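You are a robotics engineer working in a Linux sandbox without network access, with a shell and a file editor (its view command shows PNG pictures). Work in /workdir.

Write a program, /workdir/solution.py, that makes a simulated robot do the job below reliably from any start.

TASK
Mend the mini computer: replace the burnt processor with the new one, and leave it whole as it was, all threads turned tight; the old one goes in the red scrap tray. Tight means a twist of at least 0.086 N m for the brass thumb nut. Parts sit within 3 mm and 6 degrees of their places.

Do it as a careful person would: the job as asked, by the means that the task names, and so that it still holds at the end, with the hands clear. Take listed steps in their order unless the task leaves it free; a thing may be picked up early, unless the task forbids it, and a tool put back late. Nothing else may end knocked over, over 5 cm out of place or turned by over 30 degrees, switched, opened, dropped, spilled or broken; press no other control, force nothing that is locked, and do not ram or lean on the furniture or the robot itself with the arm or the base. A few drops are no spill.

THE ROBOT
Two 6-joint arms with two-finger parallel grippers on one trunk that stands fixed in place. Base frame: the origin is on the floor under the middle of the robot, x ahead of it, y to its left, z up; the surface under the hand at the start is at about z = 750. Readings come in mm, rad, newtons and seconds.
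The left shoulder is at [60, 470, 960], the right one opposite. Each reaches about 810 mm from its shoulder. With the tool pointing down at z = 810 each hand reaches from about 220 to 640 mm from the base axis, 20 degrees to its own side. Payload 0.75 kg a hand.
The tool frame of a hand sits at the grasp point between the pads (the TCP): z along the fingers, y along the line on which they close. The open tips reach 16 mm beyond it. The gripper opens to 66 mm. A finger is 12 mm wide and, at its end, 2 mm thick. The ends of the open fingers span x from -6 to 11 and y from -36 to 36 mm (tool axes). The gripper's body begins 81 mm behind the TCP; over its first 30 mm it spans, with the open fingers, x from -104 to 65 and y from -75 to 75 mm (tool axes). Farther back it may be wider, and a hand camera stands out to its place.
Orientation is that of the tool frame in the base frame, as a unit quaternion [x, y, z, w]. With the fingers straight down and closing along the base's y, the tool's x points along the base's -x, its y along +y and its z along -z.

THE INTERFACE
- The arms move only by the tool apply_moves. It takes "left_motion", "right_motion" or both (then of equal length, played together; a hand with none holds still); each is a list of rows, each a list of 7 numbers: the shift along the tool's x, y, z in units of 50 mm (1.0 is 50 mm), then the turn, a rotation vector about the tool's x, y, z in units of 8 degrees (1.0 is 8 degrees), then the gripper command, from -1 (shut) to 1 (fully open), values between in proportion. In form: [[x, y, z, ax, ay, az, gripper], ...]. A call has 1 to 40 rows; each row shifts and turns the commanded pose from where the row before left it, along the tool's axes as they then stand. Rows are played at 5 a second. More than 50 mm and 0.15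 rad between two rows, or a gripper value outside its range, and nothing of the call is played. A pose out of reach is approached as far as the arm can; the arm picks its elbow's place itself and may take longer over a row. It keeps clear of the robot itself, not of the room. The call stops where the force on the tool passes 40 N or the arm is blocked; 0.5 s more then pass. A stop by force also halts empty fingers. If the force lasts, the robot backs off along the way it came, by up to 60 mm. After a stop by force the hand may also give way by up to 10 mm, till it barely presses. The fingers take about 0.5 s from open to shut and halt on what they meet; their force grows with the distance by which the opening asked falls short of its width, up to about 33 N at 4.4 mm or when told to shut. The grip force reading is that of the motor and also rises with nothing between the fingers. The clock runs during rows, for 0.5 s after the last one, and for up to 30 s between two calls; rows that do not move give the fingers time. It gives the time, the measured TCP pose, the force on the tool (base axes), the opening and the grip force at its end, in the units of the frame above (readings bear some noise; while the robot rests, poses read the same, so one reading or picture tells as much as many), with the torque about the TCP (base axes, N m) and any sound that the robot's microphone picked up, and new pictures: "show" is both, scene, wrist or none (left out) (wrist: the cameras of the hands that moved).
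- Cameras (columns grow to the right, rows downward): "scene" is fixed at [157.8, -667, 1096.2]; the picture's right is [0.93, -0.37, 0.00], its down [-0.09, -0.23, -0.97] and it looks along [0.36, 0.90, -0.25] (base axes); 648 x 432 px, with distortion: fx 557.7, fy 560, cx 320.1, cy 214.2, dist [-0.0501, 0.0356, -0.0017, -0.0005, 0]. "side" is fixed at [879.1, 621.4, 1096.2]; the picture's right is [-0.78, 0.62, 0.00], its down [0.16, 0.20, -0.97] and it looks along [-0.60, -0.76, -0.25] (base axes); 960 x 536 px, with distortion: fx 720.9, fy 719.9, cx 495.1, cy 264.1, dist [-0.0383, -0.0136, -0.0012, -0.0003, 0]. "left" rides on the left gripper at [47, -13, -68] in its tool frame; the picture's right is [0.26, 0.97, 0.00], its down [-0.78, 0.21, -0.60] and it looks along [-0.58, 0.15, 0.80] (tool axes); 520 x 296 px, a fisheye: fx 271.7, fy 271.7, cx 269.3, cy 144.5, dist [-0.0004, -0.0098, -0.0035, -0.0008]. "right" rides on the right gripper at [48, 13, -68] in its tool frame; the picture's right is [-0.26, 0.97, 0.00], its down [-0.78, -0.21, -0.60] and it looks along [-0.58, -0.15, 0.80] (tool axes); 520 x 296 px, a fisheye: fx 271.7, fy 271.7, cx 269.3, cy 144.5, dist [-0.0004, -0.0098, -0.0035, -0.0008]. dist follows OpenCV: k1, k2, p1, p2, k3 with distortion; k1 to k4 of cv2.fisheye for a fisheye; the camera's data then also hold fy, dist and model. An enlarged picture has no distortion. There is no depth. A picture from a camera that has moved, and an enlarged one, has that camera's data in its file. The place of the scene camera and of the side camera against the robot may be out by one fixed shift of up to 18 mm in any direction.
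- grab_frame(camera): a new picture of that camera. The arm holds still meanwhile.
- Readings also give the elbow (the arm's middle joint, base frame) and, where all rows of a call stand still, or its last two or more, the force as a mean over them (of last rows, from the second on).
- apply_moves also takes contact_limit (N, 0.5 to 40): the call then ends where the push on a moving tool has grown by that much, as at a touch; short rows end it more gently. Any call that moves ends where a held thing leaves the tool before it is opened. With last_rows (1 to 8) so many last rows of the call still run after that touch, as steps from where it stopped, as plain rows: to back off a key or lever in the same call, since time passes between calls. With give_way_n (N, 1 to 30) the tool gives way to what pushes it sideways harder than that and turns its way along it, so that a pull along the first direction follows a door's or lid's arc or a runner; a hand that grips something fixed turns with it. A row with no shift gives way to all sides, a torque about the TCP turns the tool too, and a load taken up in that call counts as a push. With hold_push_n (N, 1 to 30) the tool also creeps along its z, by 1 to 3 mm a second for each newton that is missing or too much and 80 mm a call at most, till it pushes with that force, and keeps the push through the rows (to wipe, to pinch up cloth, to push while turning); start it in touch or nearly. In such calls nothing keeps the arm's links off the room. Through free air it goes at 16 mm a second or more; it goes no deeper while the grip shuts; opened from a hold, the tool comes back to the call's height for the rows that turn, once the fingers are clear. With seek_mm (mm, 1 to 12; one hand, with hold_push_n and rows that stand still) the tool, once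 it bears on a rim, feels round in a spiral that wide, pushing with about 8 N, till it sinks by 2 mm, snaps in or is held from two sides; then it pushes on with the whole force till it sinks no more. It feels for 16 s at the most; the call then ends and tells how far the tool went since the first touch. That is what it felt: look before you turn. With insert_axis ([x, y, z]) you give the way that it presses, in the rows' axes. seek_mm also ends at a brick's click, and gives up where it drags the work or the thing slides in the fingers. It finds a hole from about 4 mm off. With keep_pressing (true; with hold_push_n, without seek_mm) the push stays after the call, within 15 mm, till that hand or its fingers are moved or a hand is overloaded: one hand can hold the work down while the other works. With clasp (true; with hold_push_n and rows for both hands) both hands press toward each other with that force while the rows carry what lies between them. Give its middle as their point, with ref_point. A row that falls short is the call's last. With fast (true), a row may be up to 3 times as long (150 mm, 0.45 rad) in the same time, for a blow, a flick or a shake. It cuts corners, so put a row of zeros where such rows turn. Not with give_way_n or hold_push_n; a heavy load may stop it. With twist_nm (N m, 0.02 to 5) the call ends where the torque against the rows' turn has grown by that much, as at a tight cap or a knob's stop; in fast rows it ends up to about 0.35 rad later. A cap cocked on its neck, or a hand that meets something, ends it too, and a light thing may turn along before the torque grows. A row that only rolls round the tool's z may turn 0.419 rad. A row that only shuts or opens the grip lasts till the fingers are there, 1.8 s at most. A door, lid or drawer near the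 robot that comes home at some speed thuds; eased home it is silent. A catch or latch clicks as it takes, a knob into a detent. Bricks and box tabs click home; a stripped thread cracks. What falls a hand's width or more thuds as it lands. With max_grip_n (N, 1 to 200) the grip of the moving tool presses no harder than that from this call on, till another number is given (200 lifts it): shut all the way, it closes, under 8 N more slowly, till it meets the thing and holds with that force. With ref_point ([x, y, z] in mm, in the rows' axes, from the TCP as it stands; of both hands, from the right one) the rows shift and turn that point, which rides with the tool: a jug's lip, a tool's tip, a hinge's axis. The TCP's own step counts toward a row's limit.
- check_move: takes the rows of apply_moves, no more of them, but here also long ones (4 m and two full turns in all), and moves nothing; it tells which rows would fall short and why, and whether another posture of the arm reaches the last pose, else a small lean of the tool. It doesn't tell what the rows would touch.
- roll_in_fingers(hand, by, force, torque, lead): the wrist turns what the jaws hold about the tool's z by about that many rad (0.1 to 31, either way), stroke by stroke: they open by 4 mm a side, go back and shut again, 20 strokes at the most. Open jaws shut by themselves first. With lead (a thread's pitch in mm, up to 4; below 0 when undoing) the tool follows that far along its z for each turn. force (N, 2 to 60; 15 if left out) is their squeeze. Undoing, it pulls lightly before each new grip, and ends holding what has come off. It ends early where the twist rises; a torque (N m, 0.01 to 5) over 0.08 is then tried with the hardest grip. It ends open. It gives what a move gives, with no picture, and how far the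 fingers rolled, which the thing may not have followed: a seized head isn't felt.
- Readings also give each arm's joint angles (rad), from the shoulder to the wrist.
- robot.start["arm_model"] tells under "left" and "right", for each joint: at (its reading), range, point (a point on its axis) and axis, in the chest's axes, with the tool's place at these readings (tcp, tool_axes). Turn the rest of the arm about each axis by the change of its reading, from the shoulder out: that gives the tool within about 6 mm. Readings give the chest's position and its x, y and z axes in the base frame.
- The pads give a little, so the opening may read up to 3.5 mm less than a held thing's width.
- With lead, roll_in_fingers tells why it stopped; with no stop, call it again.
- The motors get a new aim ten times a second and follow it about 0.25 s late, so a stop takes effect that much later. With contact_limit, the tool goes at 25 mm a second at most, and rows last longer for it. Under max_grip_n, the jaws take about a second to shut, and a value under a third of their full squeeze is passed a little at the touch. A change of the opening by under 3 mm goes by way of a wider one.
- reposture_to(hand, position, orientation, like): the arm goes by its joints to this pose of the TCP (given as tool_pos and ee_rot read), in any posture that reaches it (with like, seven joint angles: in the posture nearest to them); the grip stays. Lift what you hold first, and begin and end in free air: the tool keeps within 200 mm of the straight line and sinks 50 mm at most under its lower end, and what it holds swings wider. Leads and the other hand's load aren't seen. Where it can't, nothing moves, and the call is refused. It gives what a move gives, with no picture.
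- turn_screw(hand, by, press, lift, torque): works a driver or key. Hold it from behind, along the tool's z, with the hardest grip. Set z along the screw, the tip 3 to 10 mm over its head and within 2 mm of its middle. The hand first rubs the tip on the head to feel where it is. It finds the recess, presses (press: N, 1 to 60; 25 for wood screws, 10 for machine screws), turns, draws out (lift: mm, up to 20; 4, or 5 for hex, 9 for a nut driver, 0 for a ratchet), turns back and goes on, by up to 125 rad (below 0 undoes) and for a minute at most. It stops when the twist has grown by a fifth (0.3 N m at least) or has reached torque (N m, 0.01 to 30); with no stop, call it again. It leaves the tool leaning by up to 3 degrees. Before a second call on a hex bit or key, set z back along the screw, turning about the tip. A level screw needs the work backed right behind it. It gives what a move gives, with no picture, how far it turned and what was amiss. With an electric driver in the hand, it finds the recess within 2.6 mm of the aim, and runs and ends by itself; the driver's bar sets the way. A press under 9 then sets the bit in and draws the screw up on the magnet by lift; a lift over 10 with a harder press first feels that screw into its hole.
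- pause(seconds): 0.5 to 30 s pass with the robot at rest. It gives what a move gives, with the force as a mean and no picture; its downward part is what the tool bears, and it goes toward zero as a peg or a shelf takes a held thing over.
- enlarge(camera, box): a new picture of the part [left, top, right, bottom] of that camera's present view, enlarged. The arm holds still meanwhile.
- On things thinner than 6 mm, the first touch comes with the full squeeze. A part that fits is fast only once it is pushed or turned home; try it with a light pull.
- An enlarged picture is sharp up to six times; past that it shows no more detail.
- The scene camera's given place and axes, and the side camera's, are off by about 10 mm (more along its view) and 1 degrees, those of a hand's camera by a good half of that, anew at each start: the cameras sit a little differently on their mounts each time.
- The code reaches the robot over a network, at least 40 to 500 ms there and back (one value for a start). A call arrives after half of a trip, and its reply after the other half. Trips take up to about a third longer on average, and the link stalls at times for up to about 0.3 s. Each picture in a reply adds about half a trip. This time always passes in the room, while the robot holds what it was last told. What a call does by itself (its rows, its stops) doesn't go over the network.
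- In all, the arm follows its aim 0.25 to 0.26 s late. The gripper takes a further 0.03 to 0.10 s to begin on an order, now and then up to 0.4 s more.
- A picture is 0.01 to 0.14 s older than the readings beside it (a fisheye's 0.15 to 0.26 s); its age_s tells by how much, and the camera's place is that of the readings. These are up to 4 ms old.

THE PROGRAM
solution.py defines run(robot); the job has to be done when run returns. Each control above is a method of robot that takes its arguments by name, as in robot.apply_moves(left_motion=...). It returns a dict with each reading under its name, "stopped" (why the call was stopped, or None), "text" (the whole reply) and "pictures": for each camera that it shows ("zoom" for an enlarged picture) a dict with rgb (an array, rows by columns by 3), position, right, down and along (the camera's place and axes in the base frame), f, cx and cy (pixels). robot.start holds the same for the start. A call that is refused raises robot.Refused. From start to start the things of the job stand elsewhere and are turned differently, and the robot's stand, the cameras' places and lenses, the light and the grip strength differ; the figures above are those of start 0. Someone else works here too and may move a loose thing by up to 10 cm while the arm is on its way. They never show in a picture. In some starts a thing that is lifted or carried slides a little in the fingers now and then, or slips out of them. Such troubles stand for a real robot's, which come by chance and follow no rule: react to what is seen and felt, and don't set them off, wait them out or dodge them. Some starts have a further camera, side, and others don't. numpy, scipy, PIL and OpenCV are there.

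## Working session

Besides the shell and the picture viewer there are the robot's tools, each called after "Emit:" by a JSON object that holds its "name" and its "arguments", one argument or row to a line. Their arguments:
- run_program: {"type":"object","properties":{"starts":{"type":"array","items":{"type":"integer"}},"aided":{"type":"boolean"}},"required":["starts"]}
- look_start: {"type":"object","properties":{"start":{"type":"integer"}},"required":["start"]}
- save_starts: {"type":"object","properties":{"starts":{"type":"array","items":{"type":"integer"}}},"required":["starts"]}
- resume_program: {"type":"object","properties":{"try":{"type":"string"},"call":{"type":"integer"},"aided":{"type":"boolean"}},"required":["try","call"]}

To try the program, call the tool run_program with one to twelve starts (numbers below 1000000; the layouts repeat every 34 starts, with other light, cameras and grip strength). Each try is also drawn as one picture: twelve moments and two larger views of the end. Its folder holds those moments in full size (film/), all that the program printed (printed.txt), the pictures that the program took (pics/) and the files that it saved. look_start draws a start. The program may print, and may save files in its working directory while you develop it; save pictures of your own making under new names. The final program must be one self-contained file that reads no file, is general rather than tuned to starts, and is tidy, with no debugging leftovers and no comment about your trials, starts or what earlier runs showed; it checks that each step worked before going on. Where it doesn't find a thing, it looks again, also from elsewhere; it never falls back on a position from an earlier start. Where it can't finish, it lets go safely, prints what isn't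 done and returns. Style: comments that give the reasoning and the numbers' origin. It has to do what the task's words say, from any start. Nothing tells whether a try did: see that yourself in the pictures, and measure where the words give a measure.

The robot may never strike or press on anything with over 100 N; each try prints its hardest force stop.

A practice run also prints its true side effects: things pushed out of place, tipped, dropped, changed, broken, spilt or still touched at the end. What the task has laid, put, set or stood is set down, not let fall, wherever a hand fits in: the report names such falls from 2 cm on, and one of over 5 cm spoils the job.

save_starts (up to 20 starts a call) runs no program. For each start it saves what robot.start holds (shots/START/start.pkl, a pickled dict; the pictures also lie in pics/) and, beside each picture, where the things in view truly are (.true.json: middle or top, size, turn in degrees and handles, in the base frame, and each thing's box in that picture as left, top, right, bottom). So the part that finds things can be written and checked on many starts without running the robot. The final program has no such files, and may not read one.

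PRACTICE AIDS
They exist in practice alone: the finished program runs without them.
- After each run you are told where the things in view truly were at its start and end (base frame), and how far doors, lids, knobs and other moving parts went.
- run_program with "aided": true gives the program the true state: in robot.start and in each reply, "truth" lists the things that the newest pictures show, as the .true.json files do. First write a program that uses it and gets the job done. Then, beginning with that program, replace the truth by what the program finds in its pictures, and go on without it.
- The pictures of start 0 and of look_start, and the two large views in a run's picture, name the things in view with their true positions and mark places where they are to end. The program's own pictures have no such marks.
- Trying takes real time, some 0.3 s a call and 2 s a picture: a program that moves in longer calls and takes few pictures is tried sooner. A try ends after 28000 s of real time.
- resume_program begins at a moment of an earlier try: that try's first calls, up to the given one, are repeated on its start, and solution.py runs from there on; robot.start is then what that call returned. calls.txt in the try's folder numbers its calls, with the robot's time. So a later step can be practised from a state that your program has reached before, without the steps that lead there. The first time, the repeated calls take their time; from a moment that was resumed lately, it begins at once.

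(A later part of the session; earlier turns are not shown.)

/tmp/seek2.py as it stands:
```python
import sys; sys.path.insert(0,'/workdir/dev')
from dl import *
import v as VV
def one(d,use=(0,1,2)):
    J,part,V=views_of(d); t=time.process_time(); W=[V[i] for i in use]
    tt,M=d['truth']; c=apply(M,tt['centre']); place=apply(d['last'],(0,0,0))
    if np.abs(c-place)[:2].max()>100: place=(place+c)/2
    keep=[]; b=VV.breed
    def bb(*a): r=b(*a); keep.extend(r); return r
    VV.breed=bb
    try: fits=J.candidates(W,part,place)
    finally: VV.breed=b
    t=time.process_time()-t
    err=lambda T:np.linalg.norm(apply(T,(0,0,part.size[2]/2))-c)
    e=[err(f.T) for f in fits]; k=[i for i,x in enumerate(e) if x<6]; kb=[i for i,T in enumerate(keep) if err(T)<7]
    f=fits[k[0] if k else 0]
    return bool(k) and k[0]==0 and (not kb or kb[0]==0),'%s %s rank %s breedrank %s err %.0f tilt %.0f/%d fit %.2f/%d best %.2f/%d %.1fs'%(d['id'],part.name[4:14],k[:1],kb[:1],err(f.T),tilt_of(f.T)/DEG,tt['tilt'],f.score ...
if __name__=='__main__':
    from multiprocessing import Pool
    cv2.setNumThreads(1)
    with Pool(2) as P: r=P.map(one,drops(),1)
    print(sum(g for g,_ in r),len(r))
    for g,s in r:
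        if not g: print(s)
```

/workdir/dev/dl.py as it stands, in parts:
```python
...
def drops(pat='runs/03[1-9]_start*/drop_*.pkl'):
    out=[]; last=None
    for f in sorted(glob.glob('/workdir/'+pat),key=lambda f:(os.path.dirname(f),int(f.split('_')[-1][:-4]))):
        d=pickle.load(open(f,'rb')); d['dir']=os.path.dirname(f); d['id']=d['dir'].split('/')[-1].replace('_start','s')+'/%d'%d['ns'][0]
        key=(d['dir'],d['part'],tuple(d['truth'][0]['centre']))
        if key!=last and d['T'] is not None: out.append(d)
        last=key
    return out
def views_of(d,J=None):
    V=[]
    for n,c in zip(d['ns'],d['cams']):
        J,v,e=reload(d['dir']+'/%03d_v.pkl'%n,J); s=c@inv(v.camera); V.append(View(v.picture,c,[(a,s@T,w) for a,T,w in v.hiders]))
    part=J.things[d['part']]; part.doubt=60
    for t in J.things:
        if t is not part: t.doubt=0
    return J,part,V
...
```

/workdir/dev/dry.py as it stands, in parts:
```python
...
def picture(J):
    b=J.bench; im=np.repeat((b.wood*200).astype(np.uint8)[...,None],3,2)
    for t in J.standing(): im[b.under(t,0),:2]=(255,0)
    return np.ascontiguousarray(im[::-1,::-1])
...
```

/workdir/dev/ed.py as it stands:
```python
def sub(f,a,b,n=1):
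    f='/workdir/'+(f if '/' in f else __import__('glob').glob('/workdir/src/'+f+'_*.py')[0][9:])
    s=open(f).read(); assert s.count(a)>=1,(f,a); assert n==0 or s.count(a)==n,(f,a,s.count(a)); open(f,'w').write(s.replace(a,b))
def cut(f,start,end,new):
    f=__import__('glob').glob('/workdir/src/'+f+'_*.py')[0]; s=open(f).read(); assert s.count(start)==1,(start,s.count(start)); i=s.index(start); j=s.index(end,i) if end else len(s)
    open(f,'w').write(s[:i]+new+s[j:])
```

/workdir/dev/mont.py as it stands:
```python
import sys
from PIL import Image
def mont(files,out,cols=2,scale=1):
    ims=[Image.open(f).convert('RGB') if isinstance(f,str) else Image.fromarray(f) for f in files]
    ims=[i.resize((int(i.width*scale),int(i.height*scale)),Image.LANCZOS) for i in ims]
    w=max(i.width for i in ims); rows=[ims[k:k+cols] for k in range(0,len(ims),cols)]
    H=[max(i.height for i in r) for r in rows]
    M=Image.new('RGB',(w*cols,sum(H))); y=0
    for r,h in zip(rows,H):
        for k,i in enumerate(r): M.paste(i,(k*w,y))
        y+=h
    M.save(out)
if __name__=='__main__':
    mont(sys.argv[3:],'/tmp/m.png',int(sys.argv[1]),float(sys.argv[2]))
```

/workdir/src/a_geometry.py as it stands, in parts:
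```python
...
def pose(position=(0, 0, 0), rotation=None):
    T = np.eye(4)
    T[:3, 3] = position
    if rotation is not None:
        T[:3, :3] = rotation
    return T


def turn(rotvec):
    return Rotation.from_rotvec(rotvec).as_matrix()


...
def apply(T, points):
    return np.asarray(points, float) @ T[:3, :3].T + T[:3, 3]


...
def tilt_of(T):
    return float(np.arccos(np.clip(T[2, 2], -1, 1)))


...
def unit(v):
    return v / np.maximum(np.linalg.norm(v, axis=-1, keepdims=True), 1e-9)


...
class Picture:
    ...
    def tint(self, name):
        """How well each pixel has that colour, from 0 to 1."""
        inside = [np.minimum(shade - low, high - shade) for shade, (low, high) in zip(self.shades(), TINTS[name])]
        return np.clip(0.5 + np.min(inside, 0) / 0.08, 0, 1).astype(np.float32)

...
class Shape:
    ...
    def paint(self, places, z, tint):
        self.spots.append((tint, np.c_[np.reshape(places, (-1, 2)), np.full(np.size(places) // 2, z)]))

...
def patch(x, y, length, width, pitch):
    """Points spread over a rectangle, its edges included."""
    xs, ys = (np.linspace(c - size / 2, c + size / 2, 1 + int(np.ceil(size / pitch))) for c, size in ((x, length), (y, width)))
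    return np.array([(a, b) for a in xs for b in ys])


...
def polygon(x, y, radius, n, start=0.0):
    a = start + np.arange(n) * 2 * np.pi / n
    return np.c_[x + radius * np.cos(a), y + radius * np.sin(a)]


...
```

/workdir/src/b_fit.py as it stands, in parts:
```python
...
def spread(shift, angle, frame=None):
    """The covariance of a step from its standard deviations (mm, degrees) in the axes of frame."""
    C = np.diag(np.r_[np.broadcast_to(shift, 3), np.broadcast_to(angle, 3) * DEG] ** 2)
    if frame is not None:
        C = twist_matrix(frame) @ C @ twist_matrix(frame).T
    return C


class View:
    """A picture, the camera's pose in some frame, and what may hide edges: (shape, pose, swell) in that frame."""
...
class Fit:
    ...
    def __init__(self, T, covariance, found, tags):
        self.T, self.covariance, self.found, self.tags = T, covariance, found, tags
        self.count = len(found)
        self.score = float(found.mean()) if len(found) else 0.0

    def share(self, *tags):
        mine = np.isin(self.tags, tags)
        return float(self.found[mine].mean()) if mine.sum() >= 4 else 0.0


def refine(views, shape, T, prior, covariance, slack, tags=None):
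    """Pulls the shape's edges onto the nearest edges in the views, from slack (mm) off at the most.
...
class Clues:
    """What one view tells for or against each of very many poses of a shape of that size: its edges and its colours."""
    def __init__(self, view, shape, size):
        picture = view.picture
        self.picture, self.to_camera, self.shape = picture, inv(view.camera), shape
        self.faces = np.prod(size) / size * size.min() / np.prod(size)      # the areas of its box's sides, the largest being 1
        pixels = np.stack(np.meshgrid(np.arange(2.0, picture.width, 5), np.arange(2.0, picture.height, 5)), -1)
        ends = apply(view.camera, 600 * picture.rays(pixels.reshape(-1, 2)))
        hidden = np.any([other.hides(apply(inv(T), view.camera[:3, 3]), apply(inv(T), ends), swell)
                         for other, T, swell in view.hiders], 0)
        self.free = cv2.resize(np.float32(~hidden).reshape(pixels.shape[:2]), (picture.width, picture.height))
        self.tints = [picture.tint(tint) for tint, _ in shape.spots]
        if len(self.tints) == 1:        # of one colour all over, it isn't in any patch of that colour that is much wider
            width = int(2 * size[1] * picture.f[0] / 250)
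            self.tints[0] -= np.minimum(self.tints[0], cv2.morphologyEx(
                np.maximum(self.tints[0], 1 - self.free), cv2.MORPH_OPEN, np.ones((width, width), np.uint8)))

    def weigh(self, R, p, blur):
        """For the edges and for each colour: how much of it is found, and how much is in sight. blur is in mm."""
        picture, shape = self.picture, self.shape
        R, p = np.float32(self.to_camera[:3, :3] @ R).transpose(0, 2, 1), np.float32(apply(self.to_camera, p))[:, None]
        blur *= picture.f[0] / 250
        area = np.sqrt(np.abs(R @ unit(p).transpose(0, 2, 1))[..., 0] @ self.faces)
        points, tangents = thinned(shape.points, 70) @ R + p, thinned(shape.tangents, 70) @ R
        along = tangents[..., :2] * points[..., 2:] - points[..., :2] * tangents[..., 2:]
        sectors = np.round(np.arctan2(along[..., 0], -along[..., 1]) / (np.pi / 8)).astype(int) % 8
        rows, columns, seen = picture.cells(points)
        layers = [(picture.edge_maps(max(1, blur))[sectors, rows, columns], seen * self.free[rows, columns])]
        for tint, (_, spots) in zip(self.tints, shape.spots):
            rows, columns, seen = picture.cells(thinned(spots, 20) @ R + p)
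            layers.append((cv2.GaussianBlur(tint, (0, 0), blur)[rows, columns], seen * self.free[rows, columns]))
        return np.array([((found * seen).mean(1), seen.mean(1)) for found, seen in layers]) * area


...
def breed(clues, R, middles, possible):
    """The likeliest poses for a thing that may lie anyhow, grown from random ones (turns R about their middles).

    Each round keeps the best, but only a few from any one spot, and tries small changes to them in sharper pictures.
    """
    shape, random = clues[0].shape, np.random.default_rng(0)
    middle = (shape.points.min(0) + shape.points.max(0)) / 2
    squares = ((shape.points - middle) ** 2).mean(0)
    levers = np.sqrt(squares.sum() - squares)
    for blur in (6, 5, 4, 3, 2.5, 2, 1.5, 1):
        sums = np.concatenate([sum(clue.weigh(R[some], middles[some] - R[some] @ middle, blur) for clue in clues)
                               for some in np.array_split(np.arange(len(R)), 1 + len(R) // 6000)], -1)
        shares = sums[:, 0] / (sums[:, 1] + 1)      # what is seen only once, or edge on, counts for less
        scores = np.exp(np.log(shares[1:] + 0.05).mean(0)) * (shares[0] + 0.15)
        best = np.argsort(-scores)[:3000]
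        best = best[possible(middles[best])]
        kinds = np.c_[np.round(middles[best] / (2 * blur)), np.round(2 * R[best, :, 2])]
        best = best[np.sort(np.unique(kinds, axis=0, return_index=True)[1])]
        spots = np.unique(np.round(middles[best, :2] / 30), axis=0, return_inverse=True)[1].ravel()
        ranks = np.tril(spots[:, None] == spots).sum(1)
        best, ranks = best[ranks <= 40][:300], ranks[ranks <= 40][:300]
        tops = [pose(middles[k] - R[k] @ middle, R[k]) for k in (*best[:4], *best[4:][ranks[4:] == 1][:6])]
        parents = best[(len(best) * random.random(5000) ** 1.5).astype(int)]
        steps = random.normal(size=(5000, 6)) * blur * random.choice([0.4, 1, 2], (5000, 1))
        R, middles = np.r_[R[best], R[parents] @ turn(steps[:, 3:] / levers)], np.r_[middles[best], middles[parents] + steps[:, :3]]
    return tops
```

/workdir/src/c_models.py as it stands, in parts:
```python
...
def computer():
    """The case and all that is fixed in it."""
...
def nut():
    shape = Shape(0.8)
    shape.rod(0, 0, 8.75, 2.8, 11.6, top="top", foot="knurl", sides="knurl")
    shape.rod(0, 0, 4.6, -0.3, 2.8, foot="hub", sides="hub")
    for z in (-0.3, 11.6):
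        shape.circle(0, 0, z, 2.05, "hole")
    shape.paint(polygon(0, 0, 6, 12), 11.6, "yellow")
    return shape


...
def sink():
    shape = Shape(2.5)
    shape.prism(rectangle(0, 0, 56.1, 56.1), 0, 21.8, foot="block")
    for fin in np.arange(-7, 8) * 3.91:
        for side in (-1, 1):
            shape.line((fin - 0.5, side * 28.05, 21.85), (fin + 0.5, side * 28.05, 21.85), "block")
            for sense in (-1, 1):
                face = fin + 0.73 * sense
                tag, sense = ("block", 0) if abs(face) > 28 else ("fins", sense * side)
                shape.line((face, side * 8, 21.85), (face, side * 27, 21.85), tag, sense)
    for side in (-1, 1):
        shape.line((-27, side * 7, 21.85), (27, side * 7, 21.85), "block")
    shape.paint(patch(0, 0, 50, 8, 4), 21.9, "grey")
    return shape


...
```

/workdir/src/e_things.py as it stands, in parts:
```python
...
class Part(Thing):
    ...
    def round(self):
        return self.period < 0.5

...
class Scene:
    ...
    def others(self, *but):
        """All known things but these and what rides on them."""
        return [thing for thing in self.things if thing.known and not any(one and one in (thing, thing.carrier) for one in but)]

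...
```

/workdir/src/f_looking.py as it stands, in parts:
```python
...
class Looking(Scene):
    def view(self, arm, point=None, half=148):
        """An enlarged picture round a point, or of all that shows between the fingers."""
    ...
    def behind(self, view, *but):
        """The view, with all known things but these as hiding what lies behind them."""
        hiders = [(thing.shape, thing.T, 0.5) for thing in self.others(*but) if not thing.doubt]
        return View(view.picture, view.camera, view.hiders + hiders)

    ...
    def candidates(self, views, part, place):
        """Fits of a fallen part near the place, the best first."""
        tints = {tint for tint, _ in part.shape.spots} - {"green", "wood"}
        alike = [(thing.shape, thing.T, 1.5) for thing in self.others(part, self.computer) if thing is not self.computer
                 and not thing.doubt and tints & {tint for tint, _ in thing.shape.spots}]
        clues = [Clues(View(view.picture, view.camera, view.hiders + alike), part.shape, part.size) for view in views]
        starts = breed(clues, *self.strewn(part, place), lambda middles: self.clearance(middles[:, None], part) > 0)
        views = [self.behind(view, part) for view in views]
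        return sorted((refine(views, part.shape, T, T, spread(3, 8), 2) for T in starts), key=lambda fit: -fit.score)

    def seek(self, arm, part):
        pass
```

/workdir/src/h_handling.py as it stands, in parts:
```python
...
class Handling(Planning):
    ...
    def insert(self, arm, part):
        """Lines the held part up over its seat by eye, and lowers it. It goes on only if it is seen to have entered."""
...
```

View /tmp/m.png

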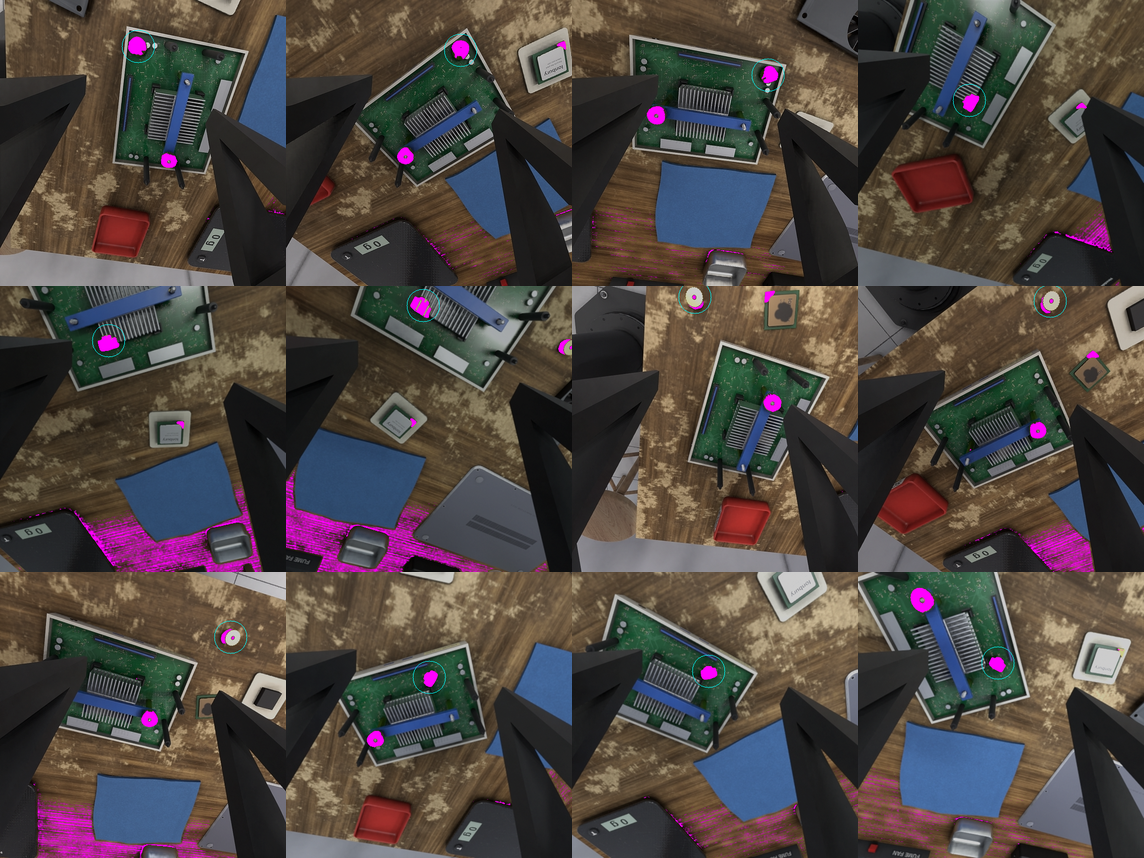

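```bash
cd /workdir; python - <<'E'
import sys; sys.path.insert(0,'dev')
from ed import *
sub('b','''        self.tints = [picture.tint(tint) for tint, _ in shape.spots]''','''        self.tints = [picture.tint(tint) * self.free for tint, _ in shape.spots]''')
sub('c','''shape.paint(patch(0, 0, 50, 8, 4), 21.9, "grey")''','''shape.paint(patch(0, 0, 50, 50, 12.5), 21.9, "grey")''')
sub('c','''shape.paint(polygon(0, 0, 6, 12), 11.6, "yellow")''','''shape.paint(polygon(0, 0, 6.5, 12), 7.2, "yellow")       # inside it, so that they show from all sides''')
E
cat > /tmp/a.py <<'E'
import sys; sys.path.insert(0,'/workdir/dev')
from dl import *
import v as VV
D=drops()
for id in ['s27/289','s31/389','s6/966','s3/281']:
    d=[x for x in D if x['id'][3:]==id][0]
    J,part,V=views_of(d); b=VV.breed
    def bb(clues,R,m,pos):
        r=b(clues,R,m,pos); Ts=np.array([d['T']]+r[:6]); print(id,(inv(J.computer.T)@Ts)[:,:3,3].round().tolist(),pos(apply(d['T'],(0,0,6))[None]))
        for blur in(6,3,1):
            s=sum(c.weigh(Ts[:,:3,:3],Ts[:,:3,3],blur) for c in clues); print(blur,*(s[:,0]/(s[:,1]+1)),s[1,1])
        return r
    VV.breed=bb; J.candidates(V[:3],part,d['last'][:3,3]); VV.breed=b
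E
python /tmp/a.py
```

```text
s27/289 [[-66.0, -50.0, 19.0], [44.0, -2.0, 70.0], [43.0, -2.0, 70.0], [42.0, -3.0, 71.0], [44.0, -1.0, 71.0], [51.0, 5.0, 50.0], [-68.0, -54.0, 18.0]] [ True]
6 [0.06 0.05 0.05 0.05 0.05 0.04 0.07] [0.45 0.36 0.35 0.35 0.36 0.36 0.42] [3.38 3.07 3.11 3.1  3.21 2.9  3.3 ]
3 [0.09 0.15 0.16 0.16 0.15 0.14 0.13] [0.63 0.54 0.54 0.53 0.54 0.55 0.6 ] [3.38 3.07 3.11 3.1  3.21 2.9  3.3 ]
1 [0.14 0.25 0.25 0.25 0.24 0.22 0.16] [0.74 0.71 0.71 0.7  0.71 0.71 0.75] [3.38 3.07 3.11 3.1  3.21 2.9  3.3 ]
s31/389 [[23.0, 19.0, 57.0], [26.0, 21.0, 47.0], [27.0, 21.0, 46.0], [29.0, 32.0, 49.0], [28.0, 32.0, 49.0], [43.0, 26.0, 0.0], [-24.0, 161.0, 11.0]] [ True]
6 [-0.03 -0.03 -0.02 -0.01 -0.01  0.02  0.04] [0.45 0.43 0.44 0.46 0.46 0.37 0.1 ] [2.68 2.96 3.05 2.98 3.   3.38 2.69]
3 [0.01 0.01 0.02 0.04 0.03 0.04 0.03] [0.63 0.63 0.63 0.64 0.65 0.5  0.24] [2.68 2.96 3.05 2.98 3.   3.38 2.69]
1 [0.03 0.08 0.08 0.08 0.08 0.06 0.08] [0.68 0.71 0.72 0.72 0.72 0.6  0.44] [2.68 2.96 3.05 2.98 3.   3.38 2.69]
s6/966 [[-117.0, -104.0, 0.0], [-46.0, -3.0, 71.0], [-46.0, -4.0, 71.0], [-47.0, -3.0, 71.0], [-46.0, -3.0, 71.0], [-41.0, 8.0, 50.0], [-44.0, 12.0, 47.0]] [ True]
6 [0.11 0.05 0.05 0.05 0.05 0.04 0.04] [0.07 0.39 0.39 0.39 0.39 0.39 0.39] [3.28 3.26 3.22 3.23 3.3  3.32 3.32]
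3 [0.21 0.16 0.15 0.15 0.15 0.11 0.1 ] [0.06 0.58 0.58 0.58 0.59 0.56 0.55] [3.28 3.26 3.22 3.23 3.3  3.32 3.32]
1 [0.27 0.27 0.26 0.26 0.26 0.15 0.15] [0.01 0.76 0.76 0.76 0.76 0.71 0.69] [3.28 3.26 3.22 3.23 3.3  3.32 3.32]
s3/281 [[-28.0, -46.0, 25.0], [44.0, -2.0, 70.0], [44.0, -3.0, 70.0], [45.0, -2.0, 71.0], [44.0, -3.0, 71.0], [-37.0, -36.0, 31.0], [-36.0, -31.0, 20.0]] [ True]
6 [0.03 0.05 0.05 0.05 0.04 0.05 0.04] [0.44 0.38 0.38 0.38 0.38 0.44 0.43] [3.07 2.13 2.13 2.16 2.14 2.95 2.85]
3 [0.03 0.14 0.14 0.14 0.13 0.08 0.06] [0.68 0.55 0.55 0.55 0.55 0.67 0.65] [3.07 2.13 2.13 2.16 2.14 2.95 2.85]
1 [0.04 0.22 0.22 0.22 0.21 0.11 0.08] [0.75 0.67 0.67 0.67 0.67 0.75 0.73] [3.07 2.13 2.13 2.16 2.14 2.95 2.85]
```

```bash
cd /workdir; python - <<'E'
import sys; sys.path.insert(0,'dev')
from ed import *
sub('f','''self.others(part, self.computer) if thing is not self.computer
                 and not''','''self.others(part)
                 if thing is not self.computer and not''')
sub('f','''key=lambda fit: -fit.score)

    def seek''','''key=lambda fit: -fit.merit)

    def seek''')
sub('b','''        self.score = float(found.mean()) if len(found) else 0.0
''','''        self.score = float(found.mean()) if len(found) else 0.0
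        self.merit = found.sum() / (len(found) + 100)       # a few edges are easily found by chance
''')
E
sed -i 's/return bool(k) and k\[0\]==0 and (not kb or kb\[0\]==0)/return bool(k) and k[0]==0/' /tmp/seek2.py
export OMP_NUM_THREADS=1 OPENBLAS_NUM_THREADS=1; time python /tmp/seek2.py
```

```text
79 98
031s13/57 fan bracke rank [] breedrank [] err 100 tilt 70/0 fit 0.74/412 best 0.74/412 5.5s
031s19/99 fan bracke rank [] breedrank [] err 46 tilt 58/0 fit 0.49/1071 best 0.49/1071 5.2s
031s21/57 fan bracke rank [] breedrank [] err 59 tilt 69/0 fit 0.70/611 best 0.70/611 5.2s
031s26/56 fan bracke rank [] breedrank [] err 80 tilt 85/0 fit 0.33/575 best 0.33/575 5.2s
031s26/98 fan bracke rank [] breedrank [] err 75 tilt 68/70 fit 0.69/383 best 0.69/383 5.0s
031s27/725 new proces rank [] breedrank [] err 102 tilt 36/119 fit 0.53/633 best 0.53/633 5.0s
031s3/254 umb nut rank [1] breedrank [0] err 4 tilt 93/53 fit 0.49/396 best 0.59/191 4.6s
031s31/485 heat sink rank [] breedrank [] err 51 tilt 69/0 fit 0.57/994 best 0.57/994 4.7s
031s31/511 heat sink rank [] breedrank [] err 85 tilt 109/0 fit 0.56/587 best 0.56/587 4.7s
031s31/708 heat sink rank [] breedrank [] err 156 tilt 70/14 fit 0.54/1066 best 0.54/1066 4.7s
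031s31/772 clamp bar rank [1] breedrank [0] err 1 tilt 15/0 fit 0.78/729 best 0.83/573 4.6s
031s4/58 fan bracke rank [] breedrank [] err 60 tilt 69/0 fit 0.53/619 best 0.53/619 5.3s
031s5/48 fan bracke rank [] breedrank [] err 62 tilt 61/0 fit 0.61/527 best 0.61/527 5.3s
031s6/52 fan bracke rank [] breedrank [] err 83 tilt 62/0 fit 0.57/532 best 0.57/532 5.0s
031s6/570 heat sink rank [] breedrank [] err 81 tilt 61/0 fit 0.50/543 best 0.50/543 4.3s
031s6/966 umb nut rank [] breedrank [5] err 82 tilt 56/0 fit 0.45/245 best 0.45/245 4.5s
031s8/146 fan bracke rank [] breedrank [] err 196 tilt 7/60 fit 0.34/619 best 0.34/619 5.2s
031s9/571 heat sink rank [] breedrank [] err 59 tilt 67/0 fit 0.51/496 best 0.51/496 4.3s
031s9/768 heat sink rank [] breedrank [] err 63 tilt 120/6 fit 0.58/411 best 0.58/411 4.4s
real	3m57.017s
user	7m42.697s
sys	0m2.562s
```

```bash
cd /workdir; python - <<'E'
import sys; sys.path.insert(0,'dev')
from ed import *
cut('f','        tints = {tint for tint, _ in part.shape.spots} - {"green", "wood"}','        starts = breed','''        twins = [(thing.shape, thing.T, 1.5) for thing in self.others(part) if np.all(thing.size == part.size)]
        clues = [Clues(View(view.picture, view.camera, view.hiders + twins), part.shape, part.size) for view in views]
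''')
E
sed -i 's/r=P.map(one,drops(),1)/r=P.map(one,[d for d in drops() if str(d["part"]) in sys.argv[1]],1)/' /tmp/seek2.py
export OMP_NUM_THREADS=1 OPENBLAS_NUM_THREADS=1; time python /tmp/seek2.py 1567
```

```text
37 46
031s26/98 fan bracke rank [] breedrank [] err 81 tilt 67/70 fit 0.71/373 best 0.71/373 5.4s
031s27/725 new proces rank [] breedrank [] err 102 tilt 36/119 fit 0.53/633 best 0.53/633 4.7s
031s31/485 heat sink rank [] breedrank [] err 47 tilt 69/0 fit 0.56/1128 best 0.56/1128 4.5s
031s31/511 heat sink rank [] breedrank [] err 90 tilt 109/0 fit 0.61/313 best 0.61/313 4.6s
031s31/708 heat sink rank [] breedrank [] err 192 tilt 70/14 fit 0.56/960 best 0.56/960 4.4s
031s6/570 heat sink rank [] breedrank [] err 81 tilt 61/0 fit 0.50/543 best 0.50/543 4.2s
031s8/146 fan bracke rank [] breedrank [] err 190 tilt 32/60 fit 0.32/588 best 0.32/588 4.7s
031s9/571 heat sink rank [] breedrank [] err 59 tilt 67/0 fit 0.51/496 best 0.51/496 4.2s
031s9/768 heat sink rank [6] breedrank [9] err 5 tilt 35/6 fit 0.43/1772 best 0.56/362 4.4s
real	1m56.734s
user	3m48.806s
sys	0m1.870s
```

```bash
cd /workdir; sed -i "s#for id in \[.*\]:#for id in sys.argv[1:]:#" /tmp/a.py; python /tmp/a.py s31/485 s6/570 s9/768
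```

```text
s31/485 [[-0.0, -0.0, 25.0], [-19.0, 83.0, 39.0], [-26.0, 83.0, 37.0], [-27.0, 83.0, 41.0], [-27.0, 83.0, 39.0], [-24.0, 35.0, 40.0], [-17.0, 90.0, 25.0]] [ True]
6 [0.15 0.18 0.18 0.18 0.19 0.19 0.18] [0.57 0.38 0.38 0.37 0.38 0.39 0.36] [3.11 2.36 2.27 2.31 2.33 2.39 2.34]
3 [0.2  0.27 0.26 0.27 0.27 0.26 0.27] [0.63 0.5  0.5  0.49 0.5  0.5  0.48] [3.11 2.36 2.27 2.31 2.33 2.39 2.34]
1 [0.13 0.18 0.18 0.18 0.18 0.18 0.18] [0.67 0.68 0.67 0.67 0.67 0.65 0.66] [3.11 2.36 2.27 2.31 2.33 2.39 2.34]
s6/570 [[1.0, -0.0, 25.0], [32.0, 43.0, 18.0], [35.0, 43.0, 18.0], [33.0, 44.0, 17.0], [33.0, 43.0, 17.0], [36.0, 44.0, 17.0], [-17.0, 85.0, 32.0]] [ True]
6 [0.14 0.19 0.19 0.19 0.19 0.2  0.18] [0.52 0.39 0.39 0.39 0.4  0.36 0.39] [3.16 2.45 2.45 2.47 2.44 2.41 2.29]
3 [0.2  0.26 0.26 0.25 0.25 0.26 0.25] [0.56 0.51 0.52 0.52 0.53 0.48 0.51] [3.16 2.45 2.45 2.47 2.44 2.41 2.29]
1 [0.13 0.18 0.18 0.18 0.17 0.18 0.18] [0.6  0.67 0.67 0.67 0.68 0.66 0.66] [3.16 2.45 2.45 2.47 2.44 2.41 2.29]
s9/768 [[6.0, 20.0, 28.0], [15.0, 83.0, 38.0], [11.0, 85.0, 34.0], [11.0, 85.0, 35.0], [15.0, 83.0, 37.0], [26.0, 82.0, 40.0], [-14.0, 81.0, 39.0]] [ True]
6 [0.1  0.14 0.14 0.15 0.14 0.14 0.16] [0.61 0.4  0.41 0.4  0.42 0.4  0.44] [3.16 2.33 2.34 2.38 2.35 2.3  2.3 ]
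3 [0.18 0.25 0.25 0.25 0.24 0.23 0.26] [0.67 0.52 0.52 0.52 0.54 0.52 0.55] [3.16 2.33 2.34 2.38 2.35 2.3  2.3 ]
1 [0.13 0.25 0.24 0.25 0.24 0.24 0.23] [0.71 0.67 0.68 0.67 0.68 0.67 0.66] [3.16 2.33 2.34 2.38 2.35 2.3  2.3 ]
```

```bash
cd /workdir; python - <<'E'
import sys; sys.path.insert(0,'dev')
from ed import *
sub('c','''    shape.paint(patch(0, 0, 50, 50, 12.5), 21.9, "grey")''','''    for z in (2, 21.9):
        shape.paint(patch(0, 0, 50, 50, 12.5), z, "grey")''')
sub('b','''        self.tints = [picture.tint(tint) * self.free for tint, _ in shape.spots]
        if len(self.tints) == 1:        # of one colour all over, it isn't in any patch of that colour that is much wider
            width = int(2 * size[1] * picture.f[0] / 250)
            self.tints[0] -= np.minimum(self.tints[0], cv2.morphologyEx(
                np.maximum(self.tints[0], 1 - self.free), cv2.MORPH_OPEN, np.ones((width, width), np.uint8)))
''','''        self.tints = [picture.tint(tint) * self.free for tint, _ in shape.spots]
        if len(self.tints) == 1:        # of one colour all over, it isn't in any patch of that colour that is much wider
            width = int(3 * size[1] * picture.f[0] / 250)
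            self.tints[0] -= np.minimum(self.tints[0], cv2.morphologyEx(
                np.maximum(self.tints[0], 1 - self.free), cv2.MORPH_OPEN, np.ones((width, width), np.uint8)))
''')
E
export OMP_NUM_THREADS=1 OPENBLAS_NUM_THREADS=1; time python /tmp/seek2.py 45
cat > /tmp/ex.py <<'E'
import sys; sys.path.insert(0,'/workdir/dev')
from dl import *
def sphere(n):
    k=np.arange(n); z=1-2*k/(n-1); return [turn((0,0,2.4*i))@turn((0,np.arccos(c),0)) for i,c in zip(k,z)]
def one(d):
    J,part,V=views_of(d); t=time.process_time(); hv=[J.behind(v,part) for v in V[-2:]+V[1:2]]
    tt,M=d['truth']; c=apply(M,tt['centre'])+np.random.default_rng(1).normal(size=3)*(1,1,2)
    fits=[]
    for R in sphere(40):
        T=pose(c,R)@pose((0,0,-6)); fits.append(refine(hv,part.shape,T,T,spread(3,15),2.5))
    def m1(f): return np.mean([f.found[f.tags==t].mean() for t in set(f.tags) if (f.tags==t).sum()>=8])
    def m2(f): return f.score
    def m3(f): return (f.found-.35).sum()
    def m4(f): return np.mean([f.found[f.tags==t].mean() for t in set(f.tags)-{'hub'} if (f.tags==t).sum()>=8])+.1*f.share('hub')
    o=[]; s=''
    for m in(m1,m2,m3,m4):
        f=max(fits,key=m); ok=abs(tilt_of(f.T)/DEG-tt['tilt'])<15; w=max((m(g) for g in fits if g.T[:3,2]@f.T[:3,2]<.7)); o.append(ok); s+=' | %.0f %.2f/%.2f'%(tilt_of(f.T)/DEG,m(f),w)
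    return o,'%s true %d'%(d['id'],tt['tilt'])+s+' %.1fs'%(time.process_time()-t)
if __name__=='__main__':
    from multiprocessing import Pool
    cv2.setNumThreads(1)
    with Pool(2) as P: r=P.map(one,[d for d in drops() if d['part'] in(2,3)],1)
    print(np.sum([g for g,_ in r],0),len(r))
    for g,s in r:
        if not all(g) or 'true 0' not in s: print(s)
E
time python /tmp/ex.py
```

```text
18 23
031s27/604 heat sink rank [] breedrank [] err 154 tilt 78/0 fit 0.50/613 best 0.50/613 4.9s
031s3/529 clamp bar rank [2] breedrank [0] err 4 tilt 107/90 fit 0.70/744 best 0.73/765 4.5s
031s31/708 heat sink rank [] breedrank [] err 193 tilt 100/14 fit 0.57/936 best 0.57/936 4.7s
031s31/772 clamp bar rank [1] breedrank [0] err 1 tilt 15/0 fit 0.78/729 best 0.83/573 4.3s
031s6/595 heat sink rank [] breedrank [] err 39 tilt 59/6 fit 0.49/1049 best 0.49/1049 4.3s
[37 37 38 39] 39
031s19/332 true 180 | 178 0.82/0.78 | 178 0.85/0.80 | 178 201.79/146.97 | 178 1.00/0.78 0.8s
031s19/501 true 180 | 179 0.86/0.74 | 179 0.87/0.73 | 179 234.11/158.12 | 179 1.02/0.74 0.9s
031s27/289 true 38 | 39 0.88/0.60 | 38 0.87/0.62 | 39 222.55/153.10 | 39 0.88/0.72 0.8s
031s3/254 true 53 | 53 0.71/0.61 | 53 0.69/0.64 | 53 156.89/117.41 | 53 0.75/0.65 0.8s
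031s3/281 true 88 | 83 0.72/0.66 | 78 0.71/0.64 | 83 164.60/135.43 | 83 0.80/0.75 0.9s
031s3/319 true 38 | 39 0.85/0.55 | 39 0.82/0.62 | 39 202.61/153.03 | 41 0.90/0.64 0.8s
031s3/429 true 180 | 177 0.85/0.81 | 177 0.87/0.82 | 176 211.09/152.49 | 177 0.98/0.81 0.9s
031s3/454 true 180 | 176 0.77/0.76 | 176 0.80/0.77 | 176 163.57/130.76 | 176 0.89/0.76 0.8s
031s31/226 true 42 | 42 0.86/0.55 | 42 0.86/0.64 | 41 203.80/155.52 | 42 0.86/0.62 0.9s
031s31/254 true 8 | 6 0.90/0.65 | 6 0.92/0.69 | 6 197.80/154.22 | 6 0.90/0.85 0.9s
031s31/363 true 90 | 87 0.74/0.67 | 87 0.74/0.66 | 87 186.32/131.23 | 87 0.82/0.77 1.0s
031s31/389 true 90 | 84 0.69/0.60 | 84 0.67/0.60 | 84 137.03/118.76 | 84 0.77/0.67 0.9s
031s4/270 true 131 | 131 0.72/0.63 | 49 0.77/0.77 | 131 228.74/188.47 | 131 0.81/0.73 0.8s
031s4/361 true 180 | 179 0.90/0.83 | 179 0.91/0.83 | 179 170.55/141.28 | 179 1.05/0.83 0.9s
031s4/386 true 180 | 13 0.85/0.83 | 13 0.86/0.84 | 13 138.72/133.67 | 178 1.03/0.85 0.8s
031s5/242 true 48 | 50 0.88/0.63 | 50 0.89/0.69 | 50 220.48/180.21 | 50 0.88/0.71 0.8s
031s5/280 true 38 | 39 0.89/0.62 | 39 0.87/0.66 | 39 210.61/157.34 | 39 0.89/0.67 0.8s
031s5/394 true 44 | 45 0.93/0.64 | 45 0.93/0.67 | 45 249.04/177.62 | 45 0.93/0.74 0.9s
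031s5/422 true 43 | 45 0.86/0.63 | 45 0.86/0.60 | 45 219.10/139.38 | 45 0.86/0.72 0.9s
031s6/418 true 180 | 179 0.90/0.78 | 179 0.92/0.79 | 179 254.09/152.91 | 179 1.04/0.78 0.9s
031s9/237 true 180 | 7 0.76/0.76 | 180 0.82/0.80 | 180 201.37/153.58 | 180 0.94/0.76 0.9s
031s9/281 true 180 | 179 0.79/0.70 | 179 0.83/0.73 | 179 168.62/124.77 | 179 0.96/0.70 0.8s
031s9/456 true 48 | 50 0.78/0.56 | 49 0.81/0.63 | 50 181.64/145.73 | 50 0.78/0.66 0.9s
real	0m54.371s
user	1m42.714s
sys	0m1.298s
numpy/_core/fromnumeric.py:3860: RuntimeWarning: Mean of empty slice.
  return _methods._mean(a, axis=axis, dtype=dtype,
numpy/_core/_methods.py:144: RuntimeWarning: invalid value encountered in scalar divide
  ret = ret.dtype.type(ret / rcount)

real	0m18.926s
user	0m36.781s
sys	0m0.243s
```

```bash
cd /workdir; python - <<'E'
import sys; sys.path.insert(0,'dev')
from ed import *
sub('b','''area = np.sqrt(np.abs(R @ unit(p).transpose(0, 2, 1))[..., 0] @ self.faces)''','''area = np.minimum(np.abs(R @ unit(p).transpose(0, 2, 1))[..., 0] @ self.faces, 1)''')
sub('b','''(sums[:, 1] + 1)  ''','''(sums[:, 1] + 2)  ''')
sub('b','''np.log(shares[1:] + 0.05).mean(0)) * (shares[0] + 0.15)''','''np.log(shares[1:] + 0.04).mean(0)) * (shares[0] + 0.12)''')
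sub('b','''middles[best, :2] / 30)''','''middles[best, :2] / 45)''')
sub('b','''best, ranks = best[ranks <= 40][:300], ranks[ranks <= 40][:300]''','''best, ranks = best[ranks <= 30][:360], ranks[ranks <= 30][:360]''')
sub('b','''found.sum() / (len(found) + 100)       # a few edges are easily found by chance''','''float(np.sum(found - 0.3))     # what it has found beyond chance''')
E
export OMP_NUM_THREADS=1 OPENBLAS_NUM_THREADS=1; time python /tmp/seek2.py 1234567
```

```text
89 98
031s26/98 fan bracke rank [] breedrank [] err 27 tilt 54/70 fit 0.35/971 best 0.35/971 4.8s
031s27/604 heat sink rank [2] breedrank [8] err 5 tilt 21/0 fit 0.44/1397 best 0.47/1408 4.6s
031s27/725 new proces rank [] breedrank [] err 103 tilt 29/119 fit 0.53/677 best 0.53/677 4.3s
031s3/529 clamp bar rank [1] breedrank [0] err 5 tilt 59/90 fit 0.52/709 best 0.51/840 3.9s
031s31/226 umb nut rank [1] breedrank [0] err 4 tilt 9/42 fit 0.59/372 best 0.65/415 4.5s
031s31/708 heat sink rank [] breedrank [] err 147 tilt 67/14 fit 0.40/1602 best 0.40/1602 4.4s
031s6/595 heat sink rank [1] breedrank [0] err 5 tilt 27/6 fit 0.47/1646 best 0.48/1623 4.1s
031s6/966 umb nut rank [2] breedrank [2] err 2 tilt 155/0 fit 0.44/563 best 0.49/444 4.0s
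031s8/146 fan bracke rank [] breedrank [] err 90 tilt 47/60 fit 0.36/726 best 0.36/726 4.5s
real	3m38.667s
user	7m4.858s
sys	0m4.355s
```

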